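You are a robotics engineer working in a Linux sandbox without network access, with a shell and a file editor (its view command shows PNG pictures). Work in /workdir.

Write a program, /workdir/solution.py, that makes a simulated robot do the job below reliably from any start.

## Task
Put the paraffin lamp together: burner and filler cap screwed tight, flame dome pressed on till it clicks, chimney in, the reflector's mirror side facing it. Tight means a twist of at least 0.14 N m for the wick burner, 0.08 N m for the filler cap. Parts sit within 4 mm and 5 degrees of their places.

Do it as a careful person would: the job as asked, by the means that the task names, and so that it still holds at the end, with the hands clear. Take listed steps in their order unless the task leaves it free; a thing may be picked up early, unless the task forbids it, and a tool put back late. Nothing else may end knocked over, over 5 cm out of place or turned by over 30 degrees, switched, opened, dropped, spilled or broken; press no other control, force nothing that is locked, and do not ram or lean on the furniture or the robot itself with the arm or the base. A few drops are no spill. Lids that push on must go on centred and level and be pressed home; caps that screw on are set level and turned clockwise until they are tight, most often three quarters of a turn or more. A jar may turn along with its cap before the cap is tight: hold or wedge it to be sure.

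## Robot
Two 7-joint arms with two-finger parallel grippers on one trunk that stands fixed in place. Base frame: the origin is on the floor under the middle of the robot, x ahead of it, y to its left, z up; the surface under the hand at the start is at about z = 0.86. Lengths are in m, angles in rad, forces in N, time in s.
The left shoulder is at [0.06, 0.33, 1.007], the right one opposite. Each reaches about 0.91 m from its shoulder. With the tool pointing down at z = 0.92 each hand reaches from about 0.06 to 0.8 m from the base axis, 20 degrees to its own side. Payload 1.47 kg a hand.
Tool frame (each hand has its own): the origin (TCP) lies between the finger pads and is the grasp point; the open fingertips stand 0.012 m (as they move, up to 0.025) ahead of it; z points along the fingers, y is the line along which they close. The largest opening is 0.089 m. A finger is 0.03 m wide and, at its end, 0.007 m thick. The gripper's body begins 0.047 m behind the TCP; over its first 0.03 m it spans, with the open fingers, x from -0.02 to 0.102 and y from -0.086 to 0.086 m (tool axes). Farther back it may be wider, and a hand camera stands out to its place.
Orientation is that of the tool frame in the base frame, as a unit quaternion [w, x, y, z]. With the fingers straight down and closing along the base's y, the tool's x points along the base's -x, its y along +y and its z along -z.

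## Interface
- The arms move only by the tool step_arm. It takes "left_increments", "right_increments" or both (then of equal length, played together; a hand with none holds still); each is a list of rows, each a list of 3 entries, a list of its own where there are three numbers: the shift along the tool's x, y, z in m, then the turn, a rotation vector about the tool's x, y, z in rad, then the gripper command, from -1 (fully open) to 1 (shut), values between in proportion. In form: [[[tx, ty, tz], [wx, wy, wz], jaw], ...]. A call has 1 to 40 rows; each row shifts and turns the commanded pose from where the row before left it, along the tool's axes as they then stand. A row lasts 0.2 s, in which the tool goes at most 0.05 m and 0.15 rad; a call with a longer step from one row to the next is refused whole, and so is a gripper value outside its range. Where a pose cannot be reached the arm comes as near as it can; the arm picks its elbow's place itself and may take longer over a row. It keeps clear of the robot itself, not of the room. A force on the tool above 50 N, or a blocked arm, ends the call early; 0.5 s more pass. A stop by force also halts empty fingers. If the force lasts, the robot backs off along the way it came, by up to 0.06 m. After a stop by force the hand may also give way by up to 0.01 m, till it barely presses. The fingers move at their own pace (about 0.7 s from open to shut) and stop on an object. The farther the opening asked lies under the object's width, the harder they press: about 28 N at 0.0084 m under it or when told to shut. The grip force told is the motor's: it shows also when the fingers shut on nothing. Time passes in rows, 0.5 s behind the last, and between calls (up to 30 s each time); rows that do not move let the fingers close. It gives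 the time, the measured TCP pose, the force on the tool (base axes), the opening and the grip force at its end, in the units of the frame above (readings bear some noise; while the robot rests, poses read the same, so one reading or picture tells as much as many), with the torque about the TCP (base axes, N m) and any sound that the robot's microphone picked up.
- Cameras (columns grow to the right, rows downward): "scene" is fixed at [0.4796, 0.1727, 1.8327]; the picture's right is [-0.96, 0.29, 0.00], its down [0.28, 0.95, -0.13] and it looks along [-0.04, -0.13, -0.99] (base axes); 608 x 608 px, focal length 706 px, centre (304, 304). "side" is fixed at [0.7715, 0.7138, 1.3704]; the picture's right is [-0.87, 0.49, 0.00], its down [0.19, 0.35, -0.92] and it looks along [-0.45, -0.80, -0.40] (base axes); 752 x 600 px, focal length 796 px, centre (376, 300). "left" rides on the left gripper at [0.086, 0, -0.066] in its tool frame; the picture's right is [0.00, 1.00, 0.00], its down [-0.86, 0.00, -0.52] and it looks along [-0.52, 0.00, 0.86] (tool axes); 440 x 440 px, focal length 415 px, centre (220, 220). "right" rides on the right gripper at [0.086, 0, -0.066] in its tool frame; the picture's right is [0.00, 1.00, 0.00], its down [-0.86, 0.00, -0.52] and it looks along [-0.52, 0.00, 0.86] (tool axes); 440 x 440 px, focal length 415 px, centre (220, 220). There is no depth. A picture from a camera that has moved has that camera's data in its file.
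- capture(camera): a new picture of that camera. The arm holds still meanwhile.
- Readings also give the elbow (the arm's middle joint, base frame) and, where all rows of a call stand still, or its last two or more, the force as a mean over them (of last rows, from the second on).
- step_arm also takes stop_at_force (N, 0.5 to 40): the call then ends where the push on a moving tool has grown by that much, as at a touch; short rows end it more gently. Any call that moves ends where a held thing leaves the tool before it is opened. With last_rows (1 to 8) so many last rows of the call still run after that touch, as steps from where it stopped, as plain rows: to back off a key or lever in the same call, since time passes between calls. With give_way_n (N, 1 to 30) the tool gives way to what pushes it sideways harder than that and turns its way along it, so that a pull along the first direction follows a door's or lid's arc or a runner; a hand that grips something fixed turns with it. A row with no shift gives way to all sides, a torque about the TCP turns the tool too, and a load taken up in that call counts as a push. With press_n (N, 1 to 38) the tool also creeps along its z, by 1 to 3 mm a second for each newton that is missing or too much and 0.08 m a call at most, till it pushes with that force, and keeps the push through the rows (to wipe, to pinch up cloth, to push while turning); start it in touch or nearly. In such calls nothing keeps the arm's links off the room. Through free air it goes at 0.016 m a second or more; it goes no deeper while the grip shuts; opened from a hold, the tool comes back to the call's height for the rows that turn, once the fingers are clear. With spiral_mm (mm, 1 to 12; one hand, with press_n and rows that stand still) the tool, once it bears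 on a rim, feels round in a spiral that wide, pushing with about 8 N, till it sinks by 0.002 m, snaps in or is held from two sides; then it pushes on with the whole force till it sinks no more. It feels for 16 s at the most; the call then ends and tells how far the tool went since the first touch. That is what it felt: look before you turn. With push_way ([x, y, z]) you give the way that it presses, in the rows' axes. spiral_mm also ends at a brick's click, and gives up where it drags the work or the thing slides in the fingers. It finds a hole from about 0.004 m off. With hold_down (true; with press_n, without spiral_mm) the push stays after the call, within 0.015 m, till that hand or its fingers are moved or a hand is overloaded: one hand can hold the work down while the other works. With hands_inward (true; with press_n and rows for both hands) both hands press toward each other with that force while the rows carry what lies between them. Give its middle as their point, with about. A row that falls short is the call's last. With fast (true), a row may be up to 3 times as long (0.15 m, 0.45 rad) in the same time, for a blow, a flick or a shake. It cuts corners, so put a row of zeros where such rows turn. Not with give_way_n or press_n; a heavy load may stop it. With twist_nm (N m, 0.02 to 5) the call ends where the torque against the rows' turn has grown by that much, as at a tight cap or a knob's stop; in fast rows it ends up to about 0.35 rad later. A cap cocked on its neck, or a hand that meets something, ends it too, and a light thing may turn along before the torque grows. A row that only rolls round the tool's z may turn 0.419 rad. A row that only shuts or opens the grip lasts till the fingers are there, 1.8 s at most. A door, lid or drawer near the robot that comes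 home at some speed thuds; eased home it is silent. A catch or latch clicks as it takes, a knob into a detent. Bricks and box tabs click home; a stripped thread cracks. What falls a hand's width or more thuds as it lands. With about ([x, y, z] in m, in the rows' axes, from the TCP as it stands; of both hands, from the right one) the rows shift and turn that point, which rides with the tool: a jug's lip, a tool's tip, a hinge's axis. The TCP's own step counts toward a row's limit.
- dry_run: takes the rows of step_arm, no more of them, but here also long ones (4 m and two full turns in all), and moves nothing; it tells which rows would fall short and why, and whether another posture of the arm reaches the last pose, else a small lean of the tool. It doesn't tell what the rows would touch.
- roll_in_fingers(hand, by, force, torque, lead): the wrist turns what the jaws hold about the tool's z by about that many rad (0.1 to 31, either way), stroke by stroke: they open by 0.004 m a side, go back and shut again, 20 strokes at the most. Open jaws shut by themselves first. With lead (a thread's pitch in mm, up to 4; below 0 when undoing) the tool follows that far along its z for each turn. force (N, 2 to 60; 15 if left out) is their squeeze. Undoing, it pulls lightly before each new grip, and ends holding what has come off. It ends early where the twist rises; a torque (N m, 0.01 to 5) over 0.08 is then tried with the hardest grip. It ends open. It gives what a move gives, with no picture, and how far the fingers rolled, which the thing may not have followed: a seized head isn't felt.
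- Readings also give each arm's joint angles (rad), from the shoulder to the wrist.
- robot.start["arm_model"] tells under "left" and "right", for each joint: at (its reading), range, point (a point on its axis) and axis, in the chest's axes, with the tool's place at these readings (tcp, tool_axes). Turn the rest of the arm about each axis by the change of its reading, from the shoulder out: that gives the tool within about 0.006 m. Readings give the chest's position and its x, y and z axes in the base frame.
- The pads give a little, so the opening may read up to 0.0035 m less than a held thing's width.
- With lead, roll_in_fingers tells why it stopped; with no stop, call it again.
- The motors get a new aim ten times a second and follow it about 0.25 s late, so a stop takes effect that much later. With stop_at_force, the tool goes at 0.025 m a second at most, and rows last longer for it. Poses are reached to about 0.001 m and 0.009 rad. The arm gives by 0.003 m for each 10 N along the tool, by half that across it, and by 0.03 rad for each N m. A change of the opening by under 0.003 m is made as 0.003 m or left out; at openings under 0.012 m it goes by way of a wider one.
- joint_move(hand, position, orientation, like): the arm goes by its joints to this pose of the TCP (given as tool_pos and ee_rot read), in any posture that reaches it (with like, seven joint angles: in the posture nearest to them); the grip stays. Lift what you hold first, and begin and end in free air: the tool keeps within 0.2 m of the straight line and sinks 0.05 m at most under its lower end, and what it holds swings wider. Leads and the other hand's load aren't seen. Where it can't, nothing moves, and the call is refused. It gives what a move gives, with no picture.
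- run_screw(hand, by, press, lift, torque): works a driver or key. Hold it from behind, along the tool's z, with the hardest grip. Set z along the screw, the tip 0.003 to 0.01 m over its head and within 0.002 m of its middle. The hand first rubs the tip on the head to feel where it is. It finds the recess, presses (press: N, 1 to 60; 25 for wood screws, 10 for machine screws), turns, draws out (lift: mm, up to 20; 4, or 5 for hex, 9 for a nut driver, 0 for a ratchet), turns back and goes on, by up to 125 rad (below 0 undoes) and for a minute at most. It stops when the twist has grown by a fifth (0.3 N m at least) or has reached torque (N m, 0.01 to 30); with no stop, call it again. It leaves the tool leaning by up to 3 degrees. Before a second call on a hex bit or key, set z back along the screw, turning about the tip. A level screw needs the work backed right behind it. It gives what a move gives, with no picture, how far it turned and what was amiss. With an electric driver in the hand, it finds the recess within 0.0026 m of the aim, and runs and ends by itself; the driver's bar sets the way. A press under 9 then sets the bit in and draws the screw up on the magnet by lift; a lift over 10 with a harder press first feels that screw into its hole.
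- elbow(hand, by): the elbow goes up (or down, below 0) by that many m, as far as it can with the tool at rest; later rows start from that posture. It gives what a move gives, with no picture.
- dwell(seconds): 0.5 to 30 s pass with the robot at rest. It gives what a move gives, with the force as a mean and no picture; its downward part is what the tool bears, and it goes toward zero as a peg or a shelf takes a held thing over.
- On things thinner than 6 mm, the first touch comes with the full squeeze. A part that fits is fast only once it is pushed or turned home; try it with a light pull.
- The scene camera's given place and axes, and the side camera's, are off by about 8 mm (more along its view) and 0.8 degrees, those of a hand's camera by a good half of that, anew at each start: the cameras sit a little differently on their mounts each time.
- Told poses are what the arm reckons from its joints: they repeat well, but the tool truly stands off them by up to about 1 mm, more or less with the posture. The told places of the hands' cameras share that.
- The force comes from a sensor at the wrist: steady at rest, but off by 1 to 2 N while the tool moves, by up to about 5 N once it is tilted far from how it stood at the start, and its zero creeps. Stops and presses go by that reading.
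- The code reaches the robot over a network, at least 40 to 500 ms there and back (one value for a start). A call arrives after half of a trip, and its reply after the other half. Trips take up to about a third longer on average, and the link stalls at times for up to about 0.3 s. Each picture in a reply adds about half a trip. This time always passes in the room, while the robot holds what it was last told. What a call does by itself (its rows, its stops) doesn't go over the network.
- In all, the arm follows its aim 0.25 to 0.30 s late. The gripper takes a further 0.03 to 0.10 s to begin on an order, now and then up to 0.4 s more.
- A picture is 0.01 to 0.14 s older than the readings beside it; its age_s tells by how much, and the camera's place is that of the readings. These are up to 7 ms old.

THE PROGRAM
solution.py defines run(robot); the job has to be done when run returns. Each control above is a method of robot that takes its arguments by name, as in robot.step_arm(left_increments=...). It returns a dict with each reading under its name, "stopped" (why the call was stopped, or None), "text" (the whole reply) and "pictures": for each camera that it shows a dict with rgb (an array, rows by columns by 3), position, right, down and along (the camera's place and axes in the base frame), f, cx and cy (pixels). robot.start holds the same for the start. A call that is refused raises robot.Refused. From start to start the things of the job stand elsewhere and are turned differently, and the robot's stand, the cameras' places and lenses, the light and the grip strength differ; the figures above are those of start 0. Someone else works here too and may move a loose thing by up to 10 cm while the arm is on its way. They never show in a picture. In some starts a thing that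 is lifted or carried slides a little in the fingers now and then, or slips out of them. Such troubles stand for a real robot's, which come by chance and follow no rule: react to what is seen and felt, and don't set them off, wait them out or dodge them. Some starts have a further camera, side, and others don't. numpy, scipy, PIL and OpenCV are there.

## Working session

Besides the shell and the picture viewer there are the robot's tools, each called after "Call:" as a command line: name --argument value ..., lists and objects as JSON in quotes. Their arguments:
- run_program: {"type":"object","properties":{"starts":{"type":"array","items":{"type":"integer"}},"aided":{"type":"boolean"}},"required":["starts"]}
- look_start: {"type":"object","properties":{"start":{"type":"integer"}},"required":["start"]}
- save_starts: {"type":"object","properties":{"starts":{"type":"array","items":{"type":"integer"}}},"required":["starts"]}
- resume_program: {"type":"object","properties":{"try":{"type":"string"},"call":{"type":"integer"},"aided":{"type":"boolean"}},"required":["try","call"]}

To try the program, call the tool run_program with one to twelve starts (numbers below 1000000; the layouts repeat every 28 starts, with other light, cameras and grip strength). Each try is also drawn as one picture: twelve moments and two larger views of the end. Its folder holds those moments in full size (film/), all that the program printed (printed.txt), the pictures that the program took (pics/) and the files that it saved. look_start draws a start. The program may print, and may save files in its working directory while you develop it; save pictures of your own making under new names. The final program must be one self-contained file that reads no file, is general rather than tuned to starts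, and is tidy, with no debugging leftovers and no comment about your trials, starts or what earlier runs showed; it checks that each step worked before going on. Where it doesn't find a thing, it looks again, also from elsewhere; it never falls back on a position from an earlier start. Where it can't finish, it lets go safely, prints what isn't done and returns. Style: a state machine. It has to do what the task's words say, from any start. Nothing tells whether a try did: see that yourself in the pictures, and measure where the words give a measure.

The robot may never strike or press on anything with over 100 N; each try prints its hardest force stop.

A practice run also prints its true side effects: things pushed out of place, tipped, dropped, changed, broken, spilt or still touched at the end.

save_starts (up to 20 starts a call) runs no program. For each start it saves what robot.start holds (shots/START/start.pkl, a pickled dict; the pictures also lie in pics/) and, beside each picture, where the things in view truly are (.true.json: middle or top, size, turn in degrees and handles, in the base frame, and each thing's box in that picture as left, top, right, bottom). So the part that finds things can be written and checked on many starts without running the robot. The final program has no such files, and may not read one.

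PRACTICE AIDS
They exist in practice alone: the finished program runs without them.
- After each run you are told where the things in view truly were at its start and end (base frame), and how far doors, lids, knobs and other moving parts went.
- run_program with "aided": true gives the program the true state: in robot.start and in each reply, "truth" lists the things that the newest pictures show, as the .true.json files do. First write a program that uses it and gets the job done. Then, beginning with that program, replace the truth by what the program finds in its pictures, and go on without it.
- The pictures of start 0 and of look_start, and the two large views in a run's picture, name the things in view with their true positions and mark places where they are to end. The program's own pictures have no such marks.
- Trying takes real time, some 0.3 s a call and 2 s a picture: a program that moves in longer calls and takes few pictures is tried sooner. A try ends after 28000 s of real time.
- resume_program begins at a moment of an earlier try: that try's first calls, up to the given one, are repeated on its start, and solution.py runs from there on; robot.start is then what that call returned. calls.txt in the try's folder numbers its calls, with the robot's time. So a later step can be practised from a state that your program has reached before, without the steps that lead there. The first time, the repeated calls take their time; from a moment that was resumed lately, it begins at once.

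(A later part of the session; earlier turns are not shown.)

```bash
cd /workdir; cat src/10_geometry* src/15_gripper* src/20_shapes* src/30_bench*
```

```text
"""Put the paraffin lamp together: burner, filler cap, flame dome, chimney, reflector.

The cameras are calibrated on the tank. Each part is found by its colour and its edges,
gripped so that it can reach its seat (by way of a spot on the table if it has to be turned
over), measured in the fingers, lowered by touch, fastened and checked. Job is the state machine.
"""
import contextlib
import itertools
from collections import Counter, namedtuple

import cv2
import numpy as np
from numpy.linalg import inv, norm
from scipy import ndimage
from scipy.sparse.csgraph import dijkstra
from scipy.spatial.transform import Rotation

MM = 0.001
TABLE = 0.86
UP, STILL = np.array([0.0, 0.0, 1.0]), np.zeros(3)
HANDS = ("left", "right")
OTHER = {"left": "right", "right": "left"}


class Trouble(Exception):
    """A step did not work out."""


class Blocked(Trouble):
    """An arm cannot get to where it should go."""


# --------------------------------------------------------------------------
# Poses: 4 x 4 matrices, alone or stacked
# --------------------------------------------------------------------------

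def shift(*offset):
    pose = np.eye(4)
    pose[:3, 3] = np.ravel(offset)
    return pose


def turn(*vector):
    pose = np.eye(4)
    pose[:3, :3] = Rotation.from_rotvec(np.ravel(vector)).as_matrix()
    return pose


def yaw(angle):
    return turn(0, 0, angle)


def pitch(angle):
    return turn(0, angle, 0)


def circle(count):
    return np.arange(count) * 2 * np.pi / count


def carry(pose, points):
    return points @ pose[..., :3, :3].swapaxes(-1, -2) + pose[..., None, :3, 3]


def rotation_vector(pose):
    return Rotation.from_matrix(pose[..., :3, :3]).as_rotvec()


def unit(vectors):
    return vectors / (norm(vectors, axis=-1, keepdims=True) + 1e-12)


def angle_between(a, b):
    return np.arccos(np.clip(unit(a) @ unit(b), -1, 1))


def swing(a, b):
    """The smallest turn that takes direction a to direction b."""
    return turn(unit(np.cross(a, b) + [1e-9, 0, 0]) * angle_between(a, b))


def between(a, b, share):
    """The pose at this share of the straight way from a to b."""
    pose = a @ turn(share * rotation_vector(inv(a) @ b))
    pose[:3, 3] += share * (b[:3, 3] - a[:3, 3])
    return pose


def grid(radius, step, axes=np.eye(3)[:2]):
    """Offsets within a radius, in the plane of two axes."""
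    line = np.arange(-(radius // step), radius // step + 1) * step
    plane = np.stack(np.meshgrid(line, line), -1).reshape(-1, 2)
    return plane[norm(plane, axis=1) <= radius + step / 2] @ axes


def layers(offsets, way, step):
    """The offsets, and the same again a step to either side."""
    return np.vstack([offsets + side * step * way for side in (0, -1, 1)])


def spread(a, b, spacing):
    """Evenly spaced points between two points."""
    count = max(1, round(norm(b - a) / spacing))
    return a + np.outer((np.arange(count) + 0.5) / count, b - a)


# --------------------------------------------------------------------------
# Bodies: they tell distances, surface points and the edges that a camera sees
# --------------------------------------------------------------------------

class Lathe:
    """A turned body, given by its section as (radius, height) corners in mm.

    Rims and flanks number the corners and sides that show as edges; weight is how much these count.
    """
    CELL, BORDER = 0.25 * MM, 50 * MM

    def __init__(self, section, rims=(), flanks=(), at=np.eye(4), weight=1.0):
        self.section, self.weight = np.array(section) * MM, weight
        self.rims, self.flanks, self.at, self.back = rims, flanks, at, inv(at)
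        self.corner = np.array([0, self.section[:, 1].min() - self.BORDER])
        width, height = ((self.section.max(0) + self.BORDER - self.corner) / self.CELL).astype(int)
        inside = np.zeros((height, width), np.uint8)
        cv2.fillPoly(inside, [np.round((self.section - self.corner) / self.CELL).astype(np.int32)], 1)
        self.field = self.CELL * (cv2.distanceTransform(1 - inside, cv2.DIST_L2, 0)
                                  - cv2.distanceTransform(inside, cv2.DIST_L2, 0) + inside)

    def distance(self, points):
        local = carry(self.back, points)
        column = np.hypot(local[..., 0], local[..., 1]) / self.CELL
        row = (local[..., 2] - self.corner[1]) / self.CELL
        i = np.clip(row + 0.5, 0, self.field.shape[0] - 1).astype(int)
        j = np.minimum(column + 0.5, self.field.shape[1] - 1).astype(int)
        return self.field[i, j] + self.CELL * np.maximum(np.hypot(row - i, column - j) - 1, 0)

    def ring(self, radius, height, spacing):
        angles = circle(max(8, int(2 * np.pi * radius / spacing)))
        cos, sin = np.cos(angles), np.sin(angles)
        return np.c_[radius * cos, radius * sin, height + 0 * cos], np.c_[-sin, cos, 0 * cos]

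    def surface(self, spacing):
        sides = zip(self.section, self.section[1:])
        corners = [self.section] + [spread(a, b, spacing) for a, b in sides if norm(b - a) > spacing]
        return carry(self.at, np.vstack([self.ring(*c, spacing)[0] for c in np.vstack(corners)]))

    def edges(self, eye, spacing):
        eye, spacing = carry(self.back, eye)[0], spacing / self.weight
        found = [self.ring(*self.section[i], spacing) for i in self.rims]
        for i in self.flanks:
            (r0, z0), (r1, z1) = self.section[i:i + 2]
            cosine = (r0 + (r1 - r0) * (eye[2] - z0) / (z1 - z0)) / (np.hypot(*eye[:2]) + 1e-9)
            for side in (-1, 1) if abs(cosine) < 1 else ():
                angle = np.arctan2(eye[1], eye[0]) + side * np.arccos(cosine)
                way = np.array([np.cos(angle), np.sin(angle), 0])
                found.append(line_edge(r0 * way + z0 * UP, r1 * way + z1 * UP, spacing))
        return join_edges(found, self.at)


class Block:
    """A box, given by its ranges along x, y and z in mm."""

    def __init__(self, x, y, z, at=np.eye(4), lines=None):
        self.ranges = np.sort([x, y, z]) * MM
        self.middle, self.half = self.ranges.mean(1), np.ptp(self.ranges, axis=1) / 2
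        self.at, self.back = at, inv(at)
        corners = np.array(list(itertools.product(*self.ranges)))
        self.lines = [(a, b) for a, b in itertools.combinations(corners, 2)
                      if (a != b).sum() == 1 and (lines is None or lines(a / MM, b / MM))]

    def distance(self, points):
        beyond = np.abs(carry(self.back, points) - self.middle) - self.half
        x, y, z = np.moveaxis(beyond, -1, 0)
        outside = np.sqrt(np.maximum(x, 0) ** 2 + np.maximum(y, 0) ** 2 + np.maximum(z, 0) ** 2)
        return outside + np.minimum(np.maximum(np.maximum(x, y), z), 0)

    def surface(self, spacing):
        axes = [np.linspace(low, high, int((high - low) / spacing) + 2) for low, high in self.ranges]
        points = np.array(list(itertools.product(*axes)))
        return carry(self.at, points[(np.abs(points - self.middle) > self.half - 1e-9).any(1)])

    def edges(self, eye, spacing):
        return join_edges([line_edge(a, b, spacing) for a, b in self.lines], self.at)


def line_edge(a, b, spacing):
    points = spread(a, b, spacing)
    return points, np.tile(unit(b - a), (len(points), 1))


def join_edges(found, pose):
    points, tangents = (np.vstack([np.zeros((0, 3))] + [edge[i] for edge in found]) for i in (0, 1))
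    return carry(pose, points), tangents @ pose[:3, :3].T


class Thing:
    """Bodies that move together. Its guards count for collisions but are not looked for.

    Sure is the share of its edges that a good picture shows.
    """

    def __init__(self, name, bodies, guards=(), glass=False, pose=None):
        self.name, self.bodies, self.guards, self.glass, self.pose = name, list(bodies), list(guards), glass, pose
        self.held, self.sure = False, 0.38 if glass else 0.47
        self.points = np.vstack([body.surface(12 * MM) for body in self.bodies + self.guards])
        self.middle = (self.points.min(0) + self.points.max(0)) / 2
        self.radius = norm(self.points - self.middle, axis=1).max()

    def centre(self, pose=None):
        return carry(self.pose if pose is None else pose, self.middle)[..., 0, :]

    def cloud(self, pose=None):
        return carry(self.pose if pose is None else pose, self.points)

    def distance(self, points, pose=None, within=0.12, guards=True):
        """Distances to the thing; far points get that to its bounding sphere."""
        local = carry(inv(self.pose if pose is None else pose), points)
        result = norm(local - self.middle, axis=-1) - self.radius
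        near = result < within
        if near.any():
            result[near] = np.min([b.distance(local[near]) for b in self.bodies + self.guards * guards], axis=0)
        return result

    def hides(self, points, eye, pose=None, margin=-0.3 * MM):
        """Which of the points it hides from the eye."""
        if not len(points):
            return np.zeros(0, bool)
        ways, lengths = unit(eye - points), norm(eye - points, axis=1)
        along = ((self.centre(pose) - points) * ways).sum(1)
        miss = norm(points + along[:, None] * ways - self.centre(pose), axis=1)
        chord = np.sqrt(np.maximum(self.radius ** 2 - miss ** 2, 0))
        first, last = np.maximum(along - chord, 0.8 * MM), np.minimum(along + chord, lengths - 0.03)
        hidden = last > first
        steps = first[hidden, None] + (last - first)[hidden, None] * np.linspace(0, 1, 40) ** 2
        rays = points[hidden, None] + steps[..., None] * ways[hidden, None]
        hidden[hidden] = (self.distance(rays, pose, guards=False) < margin).any(1)
        return hidden

    def edges(self, pose, eye, spacing):
        """Points and tangents of the edges that the eye sees, in the thing's own frame."""
        eye = carry(inv(pose), eye)[0]
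        points, tangents = join_edges([body.edges(eye, spacing) for body in self.bodies], np.eye(4))
        if self.glass:
            return points, tangents
        seen = ~self.hides(points, eye, np.eye(4))
        return points[seen], tangents[seen]
# --------------------------------------------------------------------------
# The robot's build
# --------------------------------------------------------------------------

OPENING = 0.0888


def fingertip(width):
    """How far the fingertips stand ahead of the TCP at this opening."""
    return np.sqrt(0.055 ** 2 - (width / 2 - 0.0089) ** 2) - 0.030


class Gripper(Thing):
    """The hand at one opening, in the tool frame; pads is the extra room that each point needs."""
    made = {}

    def __init__(self, width):
        fingers, links = [], []
        for side in (np.eye(4), yaw(np.pi)):
            tip = side @ shift(0, width / 2, fingertip(width))
            fingers += [Block((-15.5, 15.5), (0, 7), (-40, 0), tip), Block((-11, 11), (6, 12), (-46, -9), tip)]
            links += [Block((-8, 8), (-7, 7), (-52, 0), tip @ shift(0, 0.008, -0.040) @ turn(0.85, 0, 0))]
        palm = [Block((-24, 24), (-48, 48), (-90, -47)), Block((-33, 33), (-42, 42), (-155, -90)),
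                Block((-56, -30), (-16, 16), (-120, -80)), Block((76, 112), (-14, 14), (-99, -64)),
                Block((0, 64), (-6, 6), (-6, 6), shift(0.035, 0, -0.127) @ pitch(-0.61))]
        super().__init__("gripper", fingers + links + palm)
        groups = [(fingers, 0.012, 0.0), (links, 0.018, 0.003), (palm, 0.028, 0.005)]
        clouds = [(body.surface(spacing), pad) for bodies, spacing, pad in groups for body in bodies]
        self.points = np.vstack([points for points, _ in clouds])
        self.pads = np.concatenate([np.full(len(points), pad) for points, pad in clouds])

    @classmethod
    def at(cls, width):
        key = round(np.clip(width, 0, OPENING) / MM)
        if key not in cls.made:
            cls.made[key] = cls(key * MM)
        return cls.made[key]


class Arm:
    """The kinematics of one arm, for many postures at once; signs undo the mirroring of the left arm."""
    LOW = np.array([-2.8, -1.3, -2.8, 0.45, -2.8, -1.3, -2.75])
    HIGH = np.array([2.8, 1.8, 2.8, 2.5, 2.8, 2.35, 2.75])
    LEVERS = np.array([0.6, 0.6, 0.4, 0.5, 0.3, 0.3, 0.12])
    SEEDS = np.array([[0, 0.3, 0, 1.5, 0, 1.2, 0], [0.7, 0.5, -0.9, 1.5, 1.2, 1.0, 0],
                      [-0.7, 0.5, 0.9, 1.5, -1.2, 1.0, 0], [0, 0.2, 0, 1.0, 0, -0.7, 0]])
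    RADII = np.array([0.075, 0.075, 0.085, 0.09, 0.07, 0.06, 0.055, 0.055, 0.07, 0.055, 0.046, 0.044, 0.044])

    def __init__(self, model, chest):
        self.signs = np.where(np.arange(7) % 2, 1, np.sign(model["axis"][0][2]))
        self.zero = self.signs * model["at"]
        self.points, self.axes = np.array(model["point"]) + chest, unit(self.signs[:, None] * model["axis"])
        self.tool = shift(np.array(model["tcp"]) + chest)
        self.tool[:3, :3] = Rotation.from_matrix(np.transpose(model["tool_axes"])).as_matrix()
        self.shoulder = self.points[0]
        self.cross = np.array([[[0, -z, y], [z, 0, -x], [-y, x, 0]] for x, y, z in self.axes])

    def forward(self, joints):
        """Tool poses, and the points and axes of the joints."""
        angles = (np.atleast_2d(joints) - self.zero)[..., None, None]
        turns = np.eye(3) + np.sin(angles) * self.cross + (1 - np.cos(angles)) * (self.cross @ self.cross)
        pose = np.tile(np.eye(4), (len(angles), 1, 1))
        points, axes = np.empty((2, len(angles), 7, 3))
        for i in range(7):
            points[:, i] = pose[:, :3, :3] @ self.points[i] + pose[:, :3, 3]
            axes[:, i] = pose[:, :3, :3] @ self.axes[i]
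            pose[:, :3, :3] = pose[:, :3, :3] @ turns[:, i]
            pose[:, :3, 3] = points[:, i] - pose[:, :3, :3] @ self.points[i]
        return pose @ self.tool, points, axes

    def jacobian(self, joints):
        tools, points, axes = self.forward(joints)
        return tools, np.concatenate([np.cross(axes, tools[:, None, :3, 3] - points), 0.3 * axes], 2).swapaxes(1, 2)

    def seeds(self, goals):
        wrists = goals[:, :3, 3] - 0.2 * goals[:, :3, 2] - self.shoulder
        seeds = np.tile(self.SEEDS, (len(goals), 1, 1))
        seeds[..., 0] += np.arctan2(wrists[:, 1:2], wrists[:, :1])
        return seeds

    def solve(self, goals, seeds, steps=24):
        """Postures near the seeds that put the tool at the goals, and which of them do."""
        joints = np.array(seeds, float)
        for _ in range(steps):
            tools, jacobian = self.jacobian(joints)
            dots = tools[:, :3, :2].swapaxes(1, 2) @ goals[:, :3, :2]
            roll = np.arctan2(dots[:, 1, 0] - dots[:, 0, 1], dots[:, 0, 0] + dots[:, 1, 1])
            twist = np.cross(tools[:, :3, 2], goals[:, :3, 2]) + roll[:, None] * tools[:, :3, 2]
            error = np.c_[goals[:, :3, 3] - tools[:, :3, 3], 0.3 * twist]
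            damped = jacobian @ jacobian.swapaxes(1, 2) + 1e-4 * np.eye(6)
            joints[:, 6] += roll
            error[:, 3:] -= 0.3 * roll[:, None] * tools[:, :3, 2]
            step = (jacobian.swapaxes(1, 2) @ np.linalg.solve(damped, error[..., None]))[..., 0]
< truncated lines 339-349 >
...* (joints[:, [2, 4]] ** 2).sum(1) + (0.03 / agility) ** 2

    def balls(self, joints):
        """Centres of the balls that cover the arm from its shoulder to the gripper."""
        tools, points, axes = self.forward(joints)
        shoulder, upper, elbow, wrist, flange = (points[:, i] for i in (1, 2, 3, 4, 6))
        forearm = [wrist - along * axes[:, 4] for along in (0.27, 0.2, 0.135, 0.07, 0.0)]
        hand = [tools[:, :3, 3] - back * tools[:, :3, 2] for back in (0.255, 0.215, 0.175)]
        bend = (wrist + hand[0]) / 2
        return np.stack([(2 * shoulder + upper) / 3, (shoulder + 2 * upper) / 3, upper, elbow, *forearm, bend, *hand], 1)

    def length(self, change):
        """About how far a change of the joints sweeps the hand."""
        return norm(change * self.LEVERS, axis=-1)
# --------------------------------------------------------------------------
# The lamp: shapes in mm, each part's frame at its foot with z up its axis
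# --------------------------------------------------------------------------

BOARD_TOP = TABLE + 12 * MM
TANK_TOP = 54.7 * MM
STAND = shift(0.081, 0.155, 0)
FILLER = shift(0, -0.058, 0)
SOCKET = shift(0.062, 0, 0)
PITCH = 2 * MM
PICK_GAP, DROP_GAP = 14 * MM, 7 * MM

Grasp = namedtuple("Grasp", "pose width cost")
Thread = namedtuple("Thread", "tip needed aim")


class Part(Thing):
    """A loose part of the lamp.

    size: its width as a patch of colour; tilts: the ways it can rest, as (degrees, directions to try);
    steady: the tilts in which it may be set down; seat: its final pose on its host;
    travel: how much higher it stands until it is fastened; sent: the pose to which it was last carried.
    """

    def __init__(self, name, bodies, *, colour, size, tilts, steady, grasps, host, seat, travel=0.0, thread=None,
                 clicks=False, spins=circle(24), **more):
        super().__init__(name, bodies, **more)
        self.colour, self.size, self.host, self.seat, self.travel = colour, size, host, seat, travel
        self.thread, self.clicks, self.spins, self.is_round = thread, clicks, spins, len(spins) > 1
        self.grasps = [grasp for grasp in grasps if self.admits(grasp)]
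        self.rests = [self.resting(yaw(way) @ pitch(np.radians(tilt))) for tilt, ways in tilts for way in circle(ways)]
        self.steady = [self.resting(yaw(way) @ pitch(np.radians(tilt))) for tilt in steady for way in circle(8 if tilt else 1)]
        self.lost = self.mounted = self.fastened = self.done = False
        self.sent = None

    def place(self):
        """Where it belongs as the lamp stands now."""
        return shift(0, 0, 0 if self.fastened else self.travel) @ self.host.pose @ self.seat

    def resting(self, attitude):
        """The pose in this attitude with the middle over the origin and the lowest point level with it."""
        lowest = min(carry(attitude, body.surface(4 * MM))[:, 2].min() for body in self.bodies)
        return shift(*-self.centre(attitude)[:2], -lowest) @ attitude

    def admits(self, grasp):
        """Whether the hand can come to this grasp without brushing the part."""
        stages = [(grasp.width, 0.0, -1 * MM)] + [(grasp.width + DROP_GAP, back, 1 * MM) for back in (0, 0.02, 0.04)]
        for width, back, margin in stages:
            gripper = Gripper.at(width)
            points = carry(grasp.pose @ shift(0, 0, -back), gripper.points)
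            if (self.distance(points, np.eye(4), guards=False) - gripper.pads).min() < margin:
                return False
        return True

    def respun(self, pose):
        """The same pose of a round part, spun about its axis so that its y is level."""
        if not self.is_round or abs(pose[2, 2]) > 0.998:
            return pose
        return pose @ yaw(np.arctan2(pose[2, 1], pose[2, 0]))

    def misfit(self, pose, goal):
        """How far a pose is from a goal: sideways, in height, and in angle."""
        offset = pose[:3, 3] - goal[:3, 3]
        angle = angle_between(pose[:3, 2], goal[:3, 2]) if self.is_round else norm(rotation_vector(inv(goal) @ pose))
        return norm(offset[:2]), offset[2], angle


def band_grasps(low, high, radius, floor, top, belly, cost=0.0):
    """Grasps across a round band (all in mm), with the tool leaning any way against the axis, or a little beside it.

    The fingertips stay above floor, or, coming from the foot, below top; in some of the grasps
    they also stay short of belly, where the table is when the part lies on its side.
    """
    line = np.outer(np.linspace(low, high, 9), UP) * MM
    tips = grid(0.035, MM, np.eye(3)[::2]) + line[4]
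    grasps = {}
    for degrees, aside in [(degrees, 0) for degrees in range(-150, 151, 15)] + [(0, -8), (0, 8)]:
        lean = np.radians(degrees)
        axes = pitch(np.pi - lean)
        across, _, along = np.moveaxis((line - tips[:, None]) @ axes[:3, :3], -1, 0)
        inset = np.minimum(0.015 - np.abs(across), np.minimum(-along, 0.036 + along))
        hold = np.clip(inset / 0.008, 0, 1).mean(1) - 3 * np.hypot(across[:, 4] - aside * MM, along[:, 4] + 0.012)
        corners = (tips[:, None] + np.outer([-0.0155, 0.0155], axes[:3, 0])) / MM
        for spare, reach in itertools.product((0, 4), (np.inf, belly - 2.5)):
            if abs(lean) < 1.6:
                allowed = corners[..., 2].min(1) >= floor + spare
            else:
                allowed = corners[..., 2].max(1) <= top - 2.5 - spare
            allowed &= (np.sign(lean) * corners[..., 0]).max(1) <= reach
            best = np.where(allowed, hold, -1).argmax()
            if allowed[best] and inset[best].max() > 3 * MM:
                pose = shift(tips[best]) @ axes @ shift(0, 0, -fingertip(2 * radius * MM))
                grasps[lean, best] = Grasp(pose, 2 * radius * MM, cost + 1.5 * (1 - hold[best]) + 0.1 * abs(aside))
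    return list(grasps.values())


def disc_grasps(centre, thickness, depth, skews, cost):
    """Grasps on the faces of an upright disc, from its top and its sides, with the tips this far from its centre."""
    grasps = []
    for place, skew, flip in itertools.product(np.radians(np.arange(-90, 91, 15)), skews, (0, np.pi)):
        pinch = centre @ turn(place, 0, 0) @ shift(0, 0, depth + 0.008)
        tool = pinch @ turn(np.pi + skew, 0, 0) @ yaw(np.pi / 2 + flip) @ shift(0, 0, 0.008 - fingertip(thickness))
        grasps.append(Grasp(tool, thickness, cost + 0.2 * abs(place) + 0.3 * abs(skew)))
    return grasps


def make_board():
    plate = Block((-120, 120), (-220, 220), (-12, 0), lines=lambda a, b: min(a[2], b[2]) > -1)
    return Thing("board", [plate, Block((-14.3, 14.3), (-22.4, 22.4), (0, 28), STAND)])


def make_tank():
    return Thing("tank", [
        Lathe([(0, 0), (79.7, 0), (79.7, 46.3), (71.6, 54.7), (0, 54.7)], (1, 2, 3), (1,)),
        Lathe([(0, 54), (16.5, 54), (16.5, 66.7), (14.4, 68.5), (0, 68.5)], (3,), (1,)),
        Lathe([(0, 54), (9.3, 54), (9.3, 66.7), (6.9, 68.5), (0, 68.5)], (3,), (1,), FILLER),
        Block((-5.3, 5.3), (-13.3, 13.3), (54.7, 80.7), SOCKET)])


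def make_parts(tank):
    """The parts in the order in which they go on."""
    on_tank, on_burner = shift(0, 0, TANK_TOP), shift(0, 0, 31 * MM)
    burner = Part(
        "wick burner",
        [Lathe([(0, 14), (18.4, 14), (18.4, 0), (21.1, 0), (21.1, 21), (28.8, 27.3), (28.8, 43), (26.5, 43),
                (26.5, 31), (13.5, 31), (13.5, 38), (5.9, 38), (5.9, 49), (3.8, 49), (3.8, 53), (0, 53)],
               (2, 3, 5, 6, 7, 9, 10, 14), (3, 4, 5, 11))],
        guards=[Lathe([(20, 9), (34.5, 9), (34.5, 23.3), (20, 23.3)])], colour="brass", size=0.05,
        tilts=[(0, 1), (22, 8), (75, 16), (158, 8)], steady=[0], grasps=band_grasps(27.3, 43, 28.8, 25.5, 50, 28.8),
        host=tank, seat=on_tank, travel=6.7 * MM, thread=Thread(30 * MM, 0.14, 0.28))
    cap = Part(
        "filler cap", [Lathe([(0, 14), (10.8, 14), (10.8, 0), (13.3, 0), (13.3, 17.7), (0, 18)], (2, 3, 4), (3,))],
        colour="brass", size=0.025, tilts=[(0, 1), (31, 8), (90, 12), (149, 8), (180, 1)], steady=[0, 90],
        grasps=band_grasps(0, 18, 13.3, 2.5, 18, 13.3),
        host=tank, seat=FILLER @ on_tank, travel=5.6 * MM, thread=Thread(7 * MM, 0.08, 0.16))
    dome = Part(
        "flame dome",
        [Lathe([(14.8, 0), (16.5, 0), (16.5, 21), (14.4, 26.8), (7, 30), (7, 28), (13, 25), (14.8, 20)],
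               (0, 1, 3, 4), (1, 2))],
        colour="pale", size=0.03, tilts=[(0, 1), (26, 8), (90, 16), (154, 8), (180, 1)], steady=[0, 90],
        grasps=band_grasps(0, 20, 16.5, 12, 30, 16.5) + band_grasps(0, 20, 16.5, 2.5, 30, 16.5),
        host=burner, seat=on_burner, travel=2 * MM, clicks=True)
    chimney = Part(
        "chimney",
        [Lathe([(22, 0), (24.9, 0), (24.9, 18.5), (29.2, 40), (29.5, 55), (18.9, 100.5), (18.4, 165),
                (15.4, 165), (15.9, 100), (26.5, 55), (26.2, 40), (22, 18.5)], (1, 6, 7), (1, 2, 3, 4, 5))],
        glass=True, colour="pale", size=0.05, tilts=[(0, 1), (96, 36)], steady=[0, 96],
        grasps=(band_grasps(104, 132, 18.8, 101, 175, 21) + band_grasps(132, 162, 18.5, 101, 175, 18.5, 0.3)
                + band_grasps(40, 56, 29.4, 22, 175, 29.4, 0.2) + band_grasps(0, 8, 24.9, 0, 175, 24.9, 2.0)),
        host=burner, seat=on_burner)
    reflector = Part(
        "reflector",
        [Block((-2, 2), (-9.8, 9.8), (0, 122)),
         Lathe([(0, 2), (18, 3), (36, 6), (51.8, 11), (49.1, 11.7), (0, 11.7)], (3, 4), (1, 2),
               shift(0, 0, 0.105) @ pitch(-np.pi / 2), weight=0.3)],
        colour="red", size=0.09, tilts=[(90, 24), (-90, 24)], steady=[], spins=[0.0],
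        grasps=(disc_grasps(shift(-4.8 * MM, 0, 0.105), 13.7 * MM, -6 * MM, [0], 0.0)
                + disc_grasps(shift(-8.2 * MM, 0, 0.105), 7 * MM, 24 * MM, [-0.5, 0, 0.5], 2.0)),
        host=tank, seat=SOCKET @ on_tank)
    return [burner, cap, dome, chimney, reflector]
# --------------------------------------------------------------------------
# What stands on the table
# --------------------------------------------------------------------------

class Clutter:
    """Things that are not the lamp's: columns on the table, which pictures of bare ground carve down."""
    CELL = 0.01
    CORNER = np.array([0.15, -0.8, TABLE + 0.005])

    def __init__(self):
        self.cells = self.CORNER + self.CELL * np.moveaxis(np.mgrid[:100, :160, :25], 0, -1)
        self.empty = np.zeros(self.cells.shape[:3], bool)
        self.edge, self.field = None, np.ones((1, 1, 1))

    def carve(self, view, bare):
        pixels = view.project(self.cells.reshape(len(self.cells), -1, 3))
        self.empty |= (view.shows(pixels) & (sample(bare.astype(np.float32), pixels) > 0.9)).reshape(self.empty.shape)

    def rebuild(self, known, trust=1.0):
        """Works out the distances anew. With full trust the columns may overhang; with less they count as lower."""
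        ground = self.cells[:, :, 0]
        if self.edge is None:
            rows = self.empty[:, 55:105, 0]
            self.edge = self.CORNER[0] + self.CELL * np.median(rows.argmax(0))
        heights = np.cumprod(~self.empty, axis=2).sum(2) * (ground[..., 0] > self.edge + 0.02)
        for thing in known:
            heights[thing.distance(ground + 0.007 * UP) < 0.02] = 0
        heights = ndimage.grey_opening(heights, 2)
        solid = np.arange(45) < trust * heights[..., None]
        if trust == 1:
            solid = ndimage.binary_dilation(solid, iterations=6, mask=np.pad(~self.empty, ((0, 0), (0, 0), (0, 20))))
        self.field = self.CELL * (ndimage.distance_transform_edt(~solid) - 1.2) - 0.01 * solid

    def distance(self, points):
        exact = (points - self.CORNER) / self.CELL
        index = np.clip(exact + 0.5, 0, np.array(self.field.shape) - 1).astype(int)
        return self.field[index[..., 0], index[..., 1], index[..., 2]] + np.maximum(-exact[..., 0], 0) * self.CELL


class Bench:
    """The things on the table. While it is wary, a part whose place is not known may stand anywhere."""

    def __init__(self):
        self.board, self.tank = make_board(), make_tank()
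        self.parts, self.clutter, self.wary = make_parts(self.tank), Clutter(), True

    def things(self, skip=()):
        """The things whose places are known."""
        return [t for t in (self.board, self.tank, *self.parts) if t.pose is not None and t not in skip]

    def move_tank(self, pose):
        self.tank.pose = pose
        for part in self.parts:
            if part.mounted:
                part.pose = part.place()

    def stands(self, part):
        """The pose of the reflector in its stand on the board; the other parts have none."""
        return [] if part.is_round else [self.board.pose @ STAND]

    def distance(self, points, skip=(), within=0.05):
        result = np.minimum(points[..., 2] - TABLE, self.clutter.distance(points))
        if self.wary:
            top = BOARD_TOP + 2 * max((part.radius for part in self.parts if part.pose is None), default=0)
            result = np.minimum(result, np.maximum(points[..., 2] - top, 0.3 - points[..., 0]))
        for thing in nearby([t for t in self.things(skip) if not t.held], points, within):
            result = np.minimum(result, thing.distance(points, within=within))
        return result

    def support(self, places, overhang=0.0):
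        """The height of the top that carries something at these places."""
        flat = places * [1, 1, 0]
        on_board = self.board.distance(flat + (BOARD_TOP - 0.006) * UP) < overhang - 0.005
        on_tank = norm((flat - self.tank.pose[:3, 3])[..., :2], axis=-1) < 0.075
        return np.where(on_tank, BOARD_TOP + TANK_TOP, np.where(on_board, BOARD_TOP, TABLE))

    def free_spots(self, part):
        """Level places with room for the part to be set down, the roomiest first and well apart."""
        places = grid(0.4, 0.02) + [0.42, 0, 0]
        places = places[(places[:, 0] > self.clutter.edge + 0.05 + part.radius) & (places[:, 0] < 0.62)]
        around = places[:, None] + grid(part.radius + 0.02, 0.01)
        heights = self.support(around, 0.005)
        places[:, 2] = heights[:, 0]
        places = places[(np.ptp(heights, axis=1) == 0) & (heights[:, 0] <= BOARD_TOP)]
        room = np.min([self.clutter.distance(places + 0.03 * UP)]
                      + [thing.distance(places + 0.03 * UP) for thing in self.things([part, self.board])], axis=0)
        merit = np.minimum(room, 0.13) - 0.1 * norm((places - self.tank.pose[:3, 3] + [0.1, 0, 0])[:, :2], axis=1)
        spots = []
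        for i in np.argsort(-merit):
            if room[i] > part.radius + 0.02 and all(norm(places[i] - spot) > 0.11 for spot in spots):
                spots.append(places[i])
        return spots[:5]


def nearby(things, points, within):
    """The things that may lie within a distance of any of the points."""
    flat = points.reshape(-1, 3)
    low, high = flat.min(0), flat.max(0)
    return [t for t in things if norm(t.centre() - np.clip(t.centre(), low, high)) < t.radius + within]
```

```bash
cd /workdir; sed -n 90,108p src/15_gripper.py; cat src/40_vision* src/42_col* src/45_search*
```

```text
            damped = jacobian @ jacobian.swapaxes(1, 2) + 1e-4 * np.eye(6)
            joints[:, 6] += roll
            error[:, 3:] -= 0.3 * roll[:, None] * tools[:, :3, 2]
            step = (jacobian.swapaxes(1, 2) @ np.linalg.solve(damped, error[..., None]))[..., 0]
            joints += step / np.maximum(1, np.abs(step).max(1, keepdims=True) / 0.4)
            joints[:, :6] = np.clip(joints[:, :6], self.LOW[:6], self.HIGH[:6])
        joints[:, 6] = (joints[:, 6] + np.pi) % (2 * np.pi) - np.pi
        reached = np.abs(self.forward(joints)[0] - goals).max((1, 2)) < 1e-3
        return joints, reached & (np.abs(joints[:, 6]) < self.HIGH[6])

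    def strain(self, joints):
        """How awkward postures are: near a joint's stop, twisted, or close to losing a direction."""
        near_stops = np.exp((self.LOW - joints) / 0.25) + np.exp((joints - self.HIGH) / 0.25)
        agility = np.linalg.svd(self.jacobian(joints)[1], compute_uv=False)[:, -1]
        return 0.6 * near_stops.sum(1) + 0.06 * (joints[:, [2, 4]] ** 2).sum(1) + (0.03 / agility) ** 2

    def balls(self, joints):
        """Centres of the balls that cover the arm from its shoulder to the gripper."""
        tools, points, axes = self.forward(joints)
# --------------------------------------------------------------------------
# Vision: fitting the edges of known shapes to pictures
# --------------------------------------------------------------------------

class Estimate:
    """A pose that a fit may change: shifts and turns in the pivot's frame, each with its spread."""

    def __init__(self, sigma, base=np.eye(4), pivot=np.eye(4)):
        self.sigma, self.base, self.pivot = np.array(sigma, float), base, pivot
        self.change = np.zeros(6)

    @property
    def frame(self):
        return self.pivot @ shift(self.change[:3])

    @property
    def pose(self):
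        return self.frame @ turn(self.change[3:]) @ inv(self.pivot) @ self.base


def sample(image, pixels):
    pixels = pixels.astype(np.float32)
    return cv2.remap(image, pixels[..., 0], pixels[..., 1], cv2.INTER_LINEAR, borderMode=cv2.BORDER_REPLICATE)


class View:
    """A picture, its camera, and the robot's parts that stood in its way."""
    OPPONENT = np.array([[0.33, 0.8, 0.4], [0.33, -0.8, 0.4], [0.33, 0.0, -0.8]], np.float32)
    SLACK = np.array([0.8 * MM] * 3 + [0.002] * 3)

    def __init__(self, picture, mount, hands=(), balls=np.zeros((0, 4))):
        self.rgb, self.mount, self.hands, self.balls = picture["rgb"], mount, hands, balls
        left, _, right = np.linalg.svd(np.column_stack([picture[key] for key in ("right", "down", "along")]))
        self.told = shift(picture["position"])
        self.told[:3, :3] = left @ right
        self.slack = Estimate(self.SLACK, pivot=shift(picture["position"]))
        self.focal, self.middle = picture["f"], np.array([picture["cx"], picture["cy"]]) - 0.5
        self.tones = cv2.GaussianBlur(self.rgb.astype(np.float32) @ self.OPPONENT, (0, 0), 0.7)
        self.grains, self.masks = {}, None
        self.update()

    def update(self):
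        self.pose = self.slack.pose @ self.told @ self.mount.pose
        self.eye = self.pose[:3, 3]

    def project(self, points):
        local = (points - self.eye) @ self.pose[:3, :3]
        return self.middle + self.focal * local[..., :2] / np.maximum(local[..., 2:], 1e-3)

    def shows(self, pixels, border=3):
        return ((pixels > border) & (pixels < np.array(self.rgb.shape[1::-1]) - 1 - border)).all(-1)

    def pixel_size(self, point):
        return norm(point - self.eye) / self.focal

    def ground(self, pixels, height):
        """Where the pixels' rays meet a level plane."""
        pixels = np.atleast_2d(pixels)
        rays = np.c_[(pixels - self.middle) / self.focal, np.ones(len(pixels))] @ self.pose[:3, :3].T
        return self.eye + rays * (height - self.eye[2]) / rays[:, 2:]

    def hidden(self, points, others=()):
        return concealed(points, self.eye, self.hands, self.balls, [thing for thing in others if not thing.glass])

    def grain(self, blur):
        """At each pixel, how clear an edge is and which way it runs (as a doubled angle)."""
        if blur not in self.grains:
            tones = cv2.GaussianBlur(self.tones, (0, 0), blur / 3)
            dy, dx = np.gradient(tones * (1 + blur) ** 0.5, axis=(0, 1))
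            tensor = np.dstack([(dx * dx - dy * dy).sum(2), 2 * (dx * dy).sum(2), (dx * dx + dy * dy).sum(2)])
            tensor = cv2.GaussianBlur(tensor, (0, 0), blur * 0.6)
            self.grains[blur] = np.pad(tensor[1:-1, 1:-1, :2] / (tensor[1:-1, 1:-1, 2:] + 60), ((1, 1), (1, 1), (0, 0)))
        return self.grains[blur]

    def normals(self, points, tangents):
        along = unit(self.project(points + 1e-4 * tangents) - self.project(points))
        return along[:, ::-1] * [1, -1]

    def match(self, points, tangents, reach):
        """The picture's edge nearest to each model point: its pixel, normal and weight."""
        pixels, normals = self.project(points), self.normals(points, tangents)
        steps = np.arange(-reach - 1, reach + 1.01, 0.5)
        lines = pixels[:, None] + steps[:, None] * normals[:, None]
        tones = sum(sample(self.tones, lines + side * normals[:, None, ::-1] * [1, -1]) for side in (-1.2, 0, 1.2)) / 3
        slope, steps = norm(tones[:, 2:] - tones[:, :-2], axis=2), steps[2:-2]
        peaks = (slope[:, 1:-1] >= slope[:, 2:]) & (slope[:, 1:-1] > slope[:, :-2])
        merit = peaks * np.sqrt(slope[:, 1:-1]) * np.exp(-0.5 * (steps / (0.6 * reach)) ** 2)
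        best = merit.argmax(1)
        before, peak, after = (slope[np.arange(len(best)), best + k] for k in range(3))
        offset = steps[best] + np.clip(0.25 * (before - after) / np.minimum(before - 2 * peak + after, -1e-6), -1, 1)
        weight = (merit.max(1) > 0) * peak ** 2 / (peak ** 2 + 25) * self.shows(pixels)
        return pixels + offset[:, None] * normals, normals, weight


def concealed(points, eye, hands, balls, things):
    """Which of the points lie behind one of the hands, the arms' balls or the things."""
    ways, offsets = unit(eye - points), balls[:, :3] - points[:, None]
    along = np.clip((offsets * ways[:, None]).sum(2), 0, norm(eye - points, axis=1)[:, None])
    hidden = (norm(offsets - along[..., None] * ways[:, None], axis=2) < balls[:, 3]).any(1)
    for hand, pose in hands:
        hidden |= hand.hides(points, eye, pose, margin=1 * MM)
    for thing in things:
        hidden |= thing.hides(points, eye)
    return hidden


def visible_edges(thing, pose, view, others=()):
    """The thing's edges that this view shows, in the thing's own frame."""
    points, tangents = thing.edges(pose, view.eye, 3 * view.pixel_size(thing.centre(pose)))
    placed = carry(pose, points)
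    seen = view.shows(view.project(placed))
    seen[seen] = ~view.hidden(placed[seen], [other for other in others if other is not thing])
    return points[seen], tangents[seen]


def leverage(frame, points, gradients):
    """How residuals with these gradients change when the points shift and turn in the frame."""
    local = gradients @ frame[:3, :3]
    return np.c_[local, np.cross(carry(inv(frame), points), local)]


def insight(thing, pose, eye, hands, balls, others):
    """What a picture from this eye tells about the thing's pose, as an information matrix."""
    points, tangents = thing.edges(pose, eye, 4 * MM)
    points, tangents = carry(pose, points), tangents @ pose[:3, :3].T
    gradients = np.cross(tangents, unit(points - eye)) / (0.004 * norm(pose[:3, 3] - eye))
    rows = leverage(pose, points, gradients)[~concealed(points, eye, hands, balls, others)]
    return rows.T @ rows


def doubt(information):
    """How uncertain a thing's foot and the direction of its axis are with this information, as a length."""
    variances = np.diag(inv(information + np.diag(np.repeat([0.004, 0.1], 3) ** -2)))
    return np.sqrt(variances[:3].sum() + 0.05 ** 2 * variances[3:5].sum())


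def fit(subjects, views, others=(), reaches=(6, 4, 3, 2), cameras=()):
    """Moves the estimates of {thing: Estimate} until the things' edges lie on the pictures' edges.

    Cameras names what else may move: the "slack" of each view, the "mount" of each camera.
    """
    unknowns = list(dict.fromkeys([*subjects.values(), *(getattr(v, c) for c in cameras for v in views)]))
    columns = {unknown: slice(6 * i, 6 * i + 6) for i, unknown in enumerate(unknowns)}
    sigma = np.concatenate([unknown.sigma for unknown in unknowns])
    for reach in reaches:
        edges = {(thing, view): visible_edges(thing, estimate.pose, view, others)
                 for thing, estimate in subjects.items() for view in views}
        for _ in range(3):
            matrix = np.eye(len(sigma))
            vector = np.concatenate([unknown.change for unknown in unknowns]) / np.maximum(sigma, 1e-9)
            for (thing, view), (points, tangents) in edges.items():
                if len(points) < 3:
                    continue
                estimate = subjects[thing]
                pose = estimate.pose
                points, tangents = carry(pose, points), tangents @ pose[:3, :3].T
                targets, normals, weights = view.match(points, tangents, reach)
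                pixels, depth = view.project(points), (points - view.eye) @ view.pose[:3, 2]
                residuals = ((pixels - targets) * normals).sum(1)
                gradients = np.c_[view.focal * normals, ((view.middle - pixels) * normals).sum(1)]
                gradients = gradients @ view.pose[:3, :3].T / depth[:, None]
                jacobian = np.zeros((len(points), len(sigma)))
                jacobian[:, columns[estimate]] = leverage(estimate.frame, points, gradients)
                for unknown, frame in ((view.slack, view.slack.frame), (view.mount, view.pose)):
                    if unknown in columns:
                        jacobian[:, columns[unknown]] = -leverage(frame, points, gradients)
                jacobian *= sigma
                weighted = jacobian.T * weights / (1 + (3 * residuals / reach) ** 2)
                matrix += weighted @ jacobian
                vector += weighted @ residuals
            step = -sigma * np.linalg.solve(matrix, vector)
            for unknown in unknowns:
                unknown.change += step[columns[unknown]]
            for view in views:
                view.update()
def tints(view):
    """For each pixel: how warm, how green and how bright it is, as logarithms."""
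    red, green, blue = np.moveaxis(cv2.GaussianBlur(view.rgb.astype(np.float32), (0, 0), 0.8) + 6, -1, 0)
    return np.dstack([np.log(red / blue), np.log(green / np.sqrt(red * blue)), np.log(green)])


def red_pixels(view):
    red, green, blue = np.moveaxis(view.rgb.astype(np.float32), -1, 0)
    return (red - green > 0.2 * (red + green + blue)) & (green - blue < 0.25 * (red - green))


class Palette:
    """One camera's colours of the board and the table, by which its pixels are sorted."""

    def __init__(self, views, bench):
        places = grid(0.28, 0.01) + bench.board.pose[:3, 3]
        places[:, 2] = bench.support(places)
        seen = {TABLE: [], BOARD_TOP: []}
        for view in views:
            pixels = view.project(places)
            clear = view.shows(pixels) & ~view.hidden(places + 2 * MM * UP, [bench.tank])
            colours = sample(tints(view), pixels[None])[0]
            for height in seen:
                seen[height].append(colours[clear & (places[:, 2] == height)])
        self.board = np.median(np.vstack(seen[BOARD_TOP]), axis=0)
        self.table = np.median(np.vstack(seen[TABLE]), axis=0) - self.board

    def sort(self, view, board):
        """Masks of bare ground and of the parts' colours."""
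        warm, green, bright = np.moveaxis(tints(view) - self.board.astype(np.float32), -1, 0)
        rough = np.hypot(*np.gradient(cv2.GaussianBlur(bright, (0, 0), 0.7)))
        pixels = np.indices(warm.shape)[::-1].reshape(2, -1).T
        on_board = (board.distance(view.ground(pixels, BOARD_TOP)) < 2 * MM).reshape(warm.shape)
        table = ((np.abs(warm - self.table[0]) < 0.2) & (np.abs(green - self.table[1]) < 0.035)
                 & (bright > self.table[2] - 0.9) & (rough < 0.06))
        slab = on_board & (np.abs(warm) < 0.1) & (np.abs(green) < 0.025) & (rough < 0.035)
        bare = (table & ~on_board) | slab
        patches, _ = ndimage.label(ndimage.binary_opening(bare, iterations=2))
        wide = np.bincount(patches.ravel()) * view.pixel_size(board.pose[:3, 3]) ** 2 > 0.07 ** 2
        return {"bare": (patches > 0) & wide[patches], "red": red_pixels(view),
                "brass": ~bare & (green > 0.045) & (green < 0.25) & (warm > 0.55),
                "pale": ~bare & (np.abs(warm - 0.05) < 0.25) & (np.abs(green + 0.02) < 0.07)}
Guess = namedtuple("Guess", "pose offsets step sigma axes handicap", defaults=[np.eye(4), 1.0])
Sighting = namedtuple("Sighting", "evidence agreement pose estimate", defaults=[None])

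FLAT = [0.01, 0.01, 0, 0, 0, 0.1]
FREE = [4 * MM, 4 * MM, 3 * MM, 0.15, 0.15, 0.15]
CALM = [3 * MM, 3 * MM, 3 * MM, 0.004, 0.004, 0.004]
SLIPPED = [3 * MM, 2 * MM, 3 * MM, 0.004, 0.01, 0.004]
SLOTTED = [3 * MM, 3 * MM, 0.5 * MM, 0, 0.05, 0.05]


def edge_votes(thing, pose, views, offsets=np.zeros((1, 3)), tolerance=0.0, others=None):
    """For each offset of the pose: how much of the thing's edges the pictures show, and how much they could."""
    total, count = np.zeros((2, len(offsets)))
    for view in views:
        size = view.pixel_size(thing.centre(pose))
        blur = int(np.clip(2 ** np.round(np.log2(tolerance / size + 0.1)), 1, 8))
        if others is None:
            points, tangents = thing.edges(pose, view.eye, (2 + blur) * size)
        else:
            points, tangents = visible_edges(thing, pose, view, others)
        if not len(points):
            continue
        points = carry(pose, points)
        x, y = view.normals(points, tangents @ pose[:3, :3].T).T
        pixels = view.project(points + offsets[:, None])
        grain, shown = sample(view.grain(blur), pixels), view.shows(pixels)
        total += (shown * (grain[..., 0] * (x * x - y * y) + grain[..., 1] * 2 * x * y)).sum(1)
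        count += shown.sum(1)
    return total, count + 10


def sighting(thing, pose, views, others=()):
    """Agreement is the share of the edges that show; evidence also grows with their number."""
    (total,), (count,) = edge_votes(thing, pose, views, others=others)
    return Sighting(total / np.sqrt(count), total / count, pose)


def locate(thing, guesses, views, others=(), keep=4):
    """The best sighting near any of the guesses: each is tried at its offsets, the best few are fitted."""
    found = []
    for guess in guesses:
        total, count = edge_votes(thing, guess.pose, views, guess.offsets, guess.step)
        scores = total / np.sqrt(count) / guess.handicap
        found.append((scores.max(), shift(guess.offsets[scores.argmax()]) @ guess.pose, guess))
    sightings = []
    for _, pose, guess in sorted(found, key=lambda entry: -entry[0])[:keep]:
        estimate = Estimate(guess.sigma, pose, shift(thing.centre(pose) - guess.axes[:3, 3]) @ guess.axes)
        fit({thing: estimate}, views, others)
        seen = sighting(thing, estimate.pose, views, others)
        sightings.append(seen._replace(evidence=seen.evidence / guess.handicap, estimate=estimate))
    return max(sightings, key=lambda seen: seen.evidence)


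def resting_guesses(part, place, bench, radius, step):
    """Every way in which the part can rest near a place."""
    guesses = []
    for height in np.unique(bench.support(place + grid(radius + 0.01, 0.005))):
        for rest in part.rests:
            sigma = FLAT if abs(rest[2, 2]) > 0.999 else FREE
            guesses.append(Guess(shift(place[0], place[1], height) @ rest, grid(radius, step), step, sigma))
    return guesses


def patches(part, view, mask, bench):
    """Places where the view shows a patch of the part's colour and size that no known thing explains.

    The strongest come first; those far from the board count as weaker.
    """
    ground = bench.clutter.CORNER + 0.003 * np.moveaxis(np.mgrid[:330, :530, 7:8], 0, -1)[:, :, 0]
    pixels = view.project(ground)
    colour = sample(mask.astype(np.float32), pixels) * view.shows(pixels)
    near, around = (cv2.GaussianBlur(colour, (0, 0), share * part.size / 0.003) for share in (0.3, 0.9))
    contrast = (near - around) * (ground[..., 0] > bench.clutter.edge)
    peaks = (contrast == ndimage.maximum_filter(contrast, 9)) & (contrast > 0.04)
    contrast *= np.exp(-bench.board.distance(ground, within=1) / 0.25)
    found = []
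    for pixel, place, strength in zip(pixels[peaks], ground[peaks], contrast[peaks]):
        place = view.ground(pixel, max(bench.support(place), BOARD_TOP) + 0.008)[0]
        ray = spread(place, place + 0.17 * unit(view.eye - place), 2 * MM)
        if not view.hidden(place[None])[0] and all(t.distance(ray).min() > 2 * MM for t in bench.things([part])):
            found.append((strength, place))
    return sorted(found, key=lambda patch: -patch[0])
```

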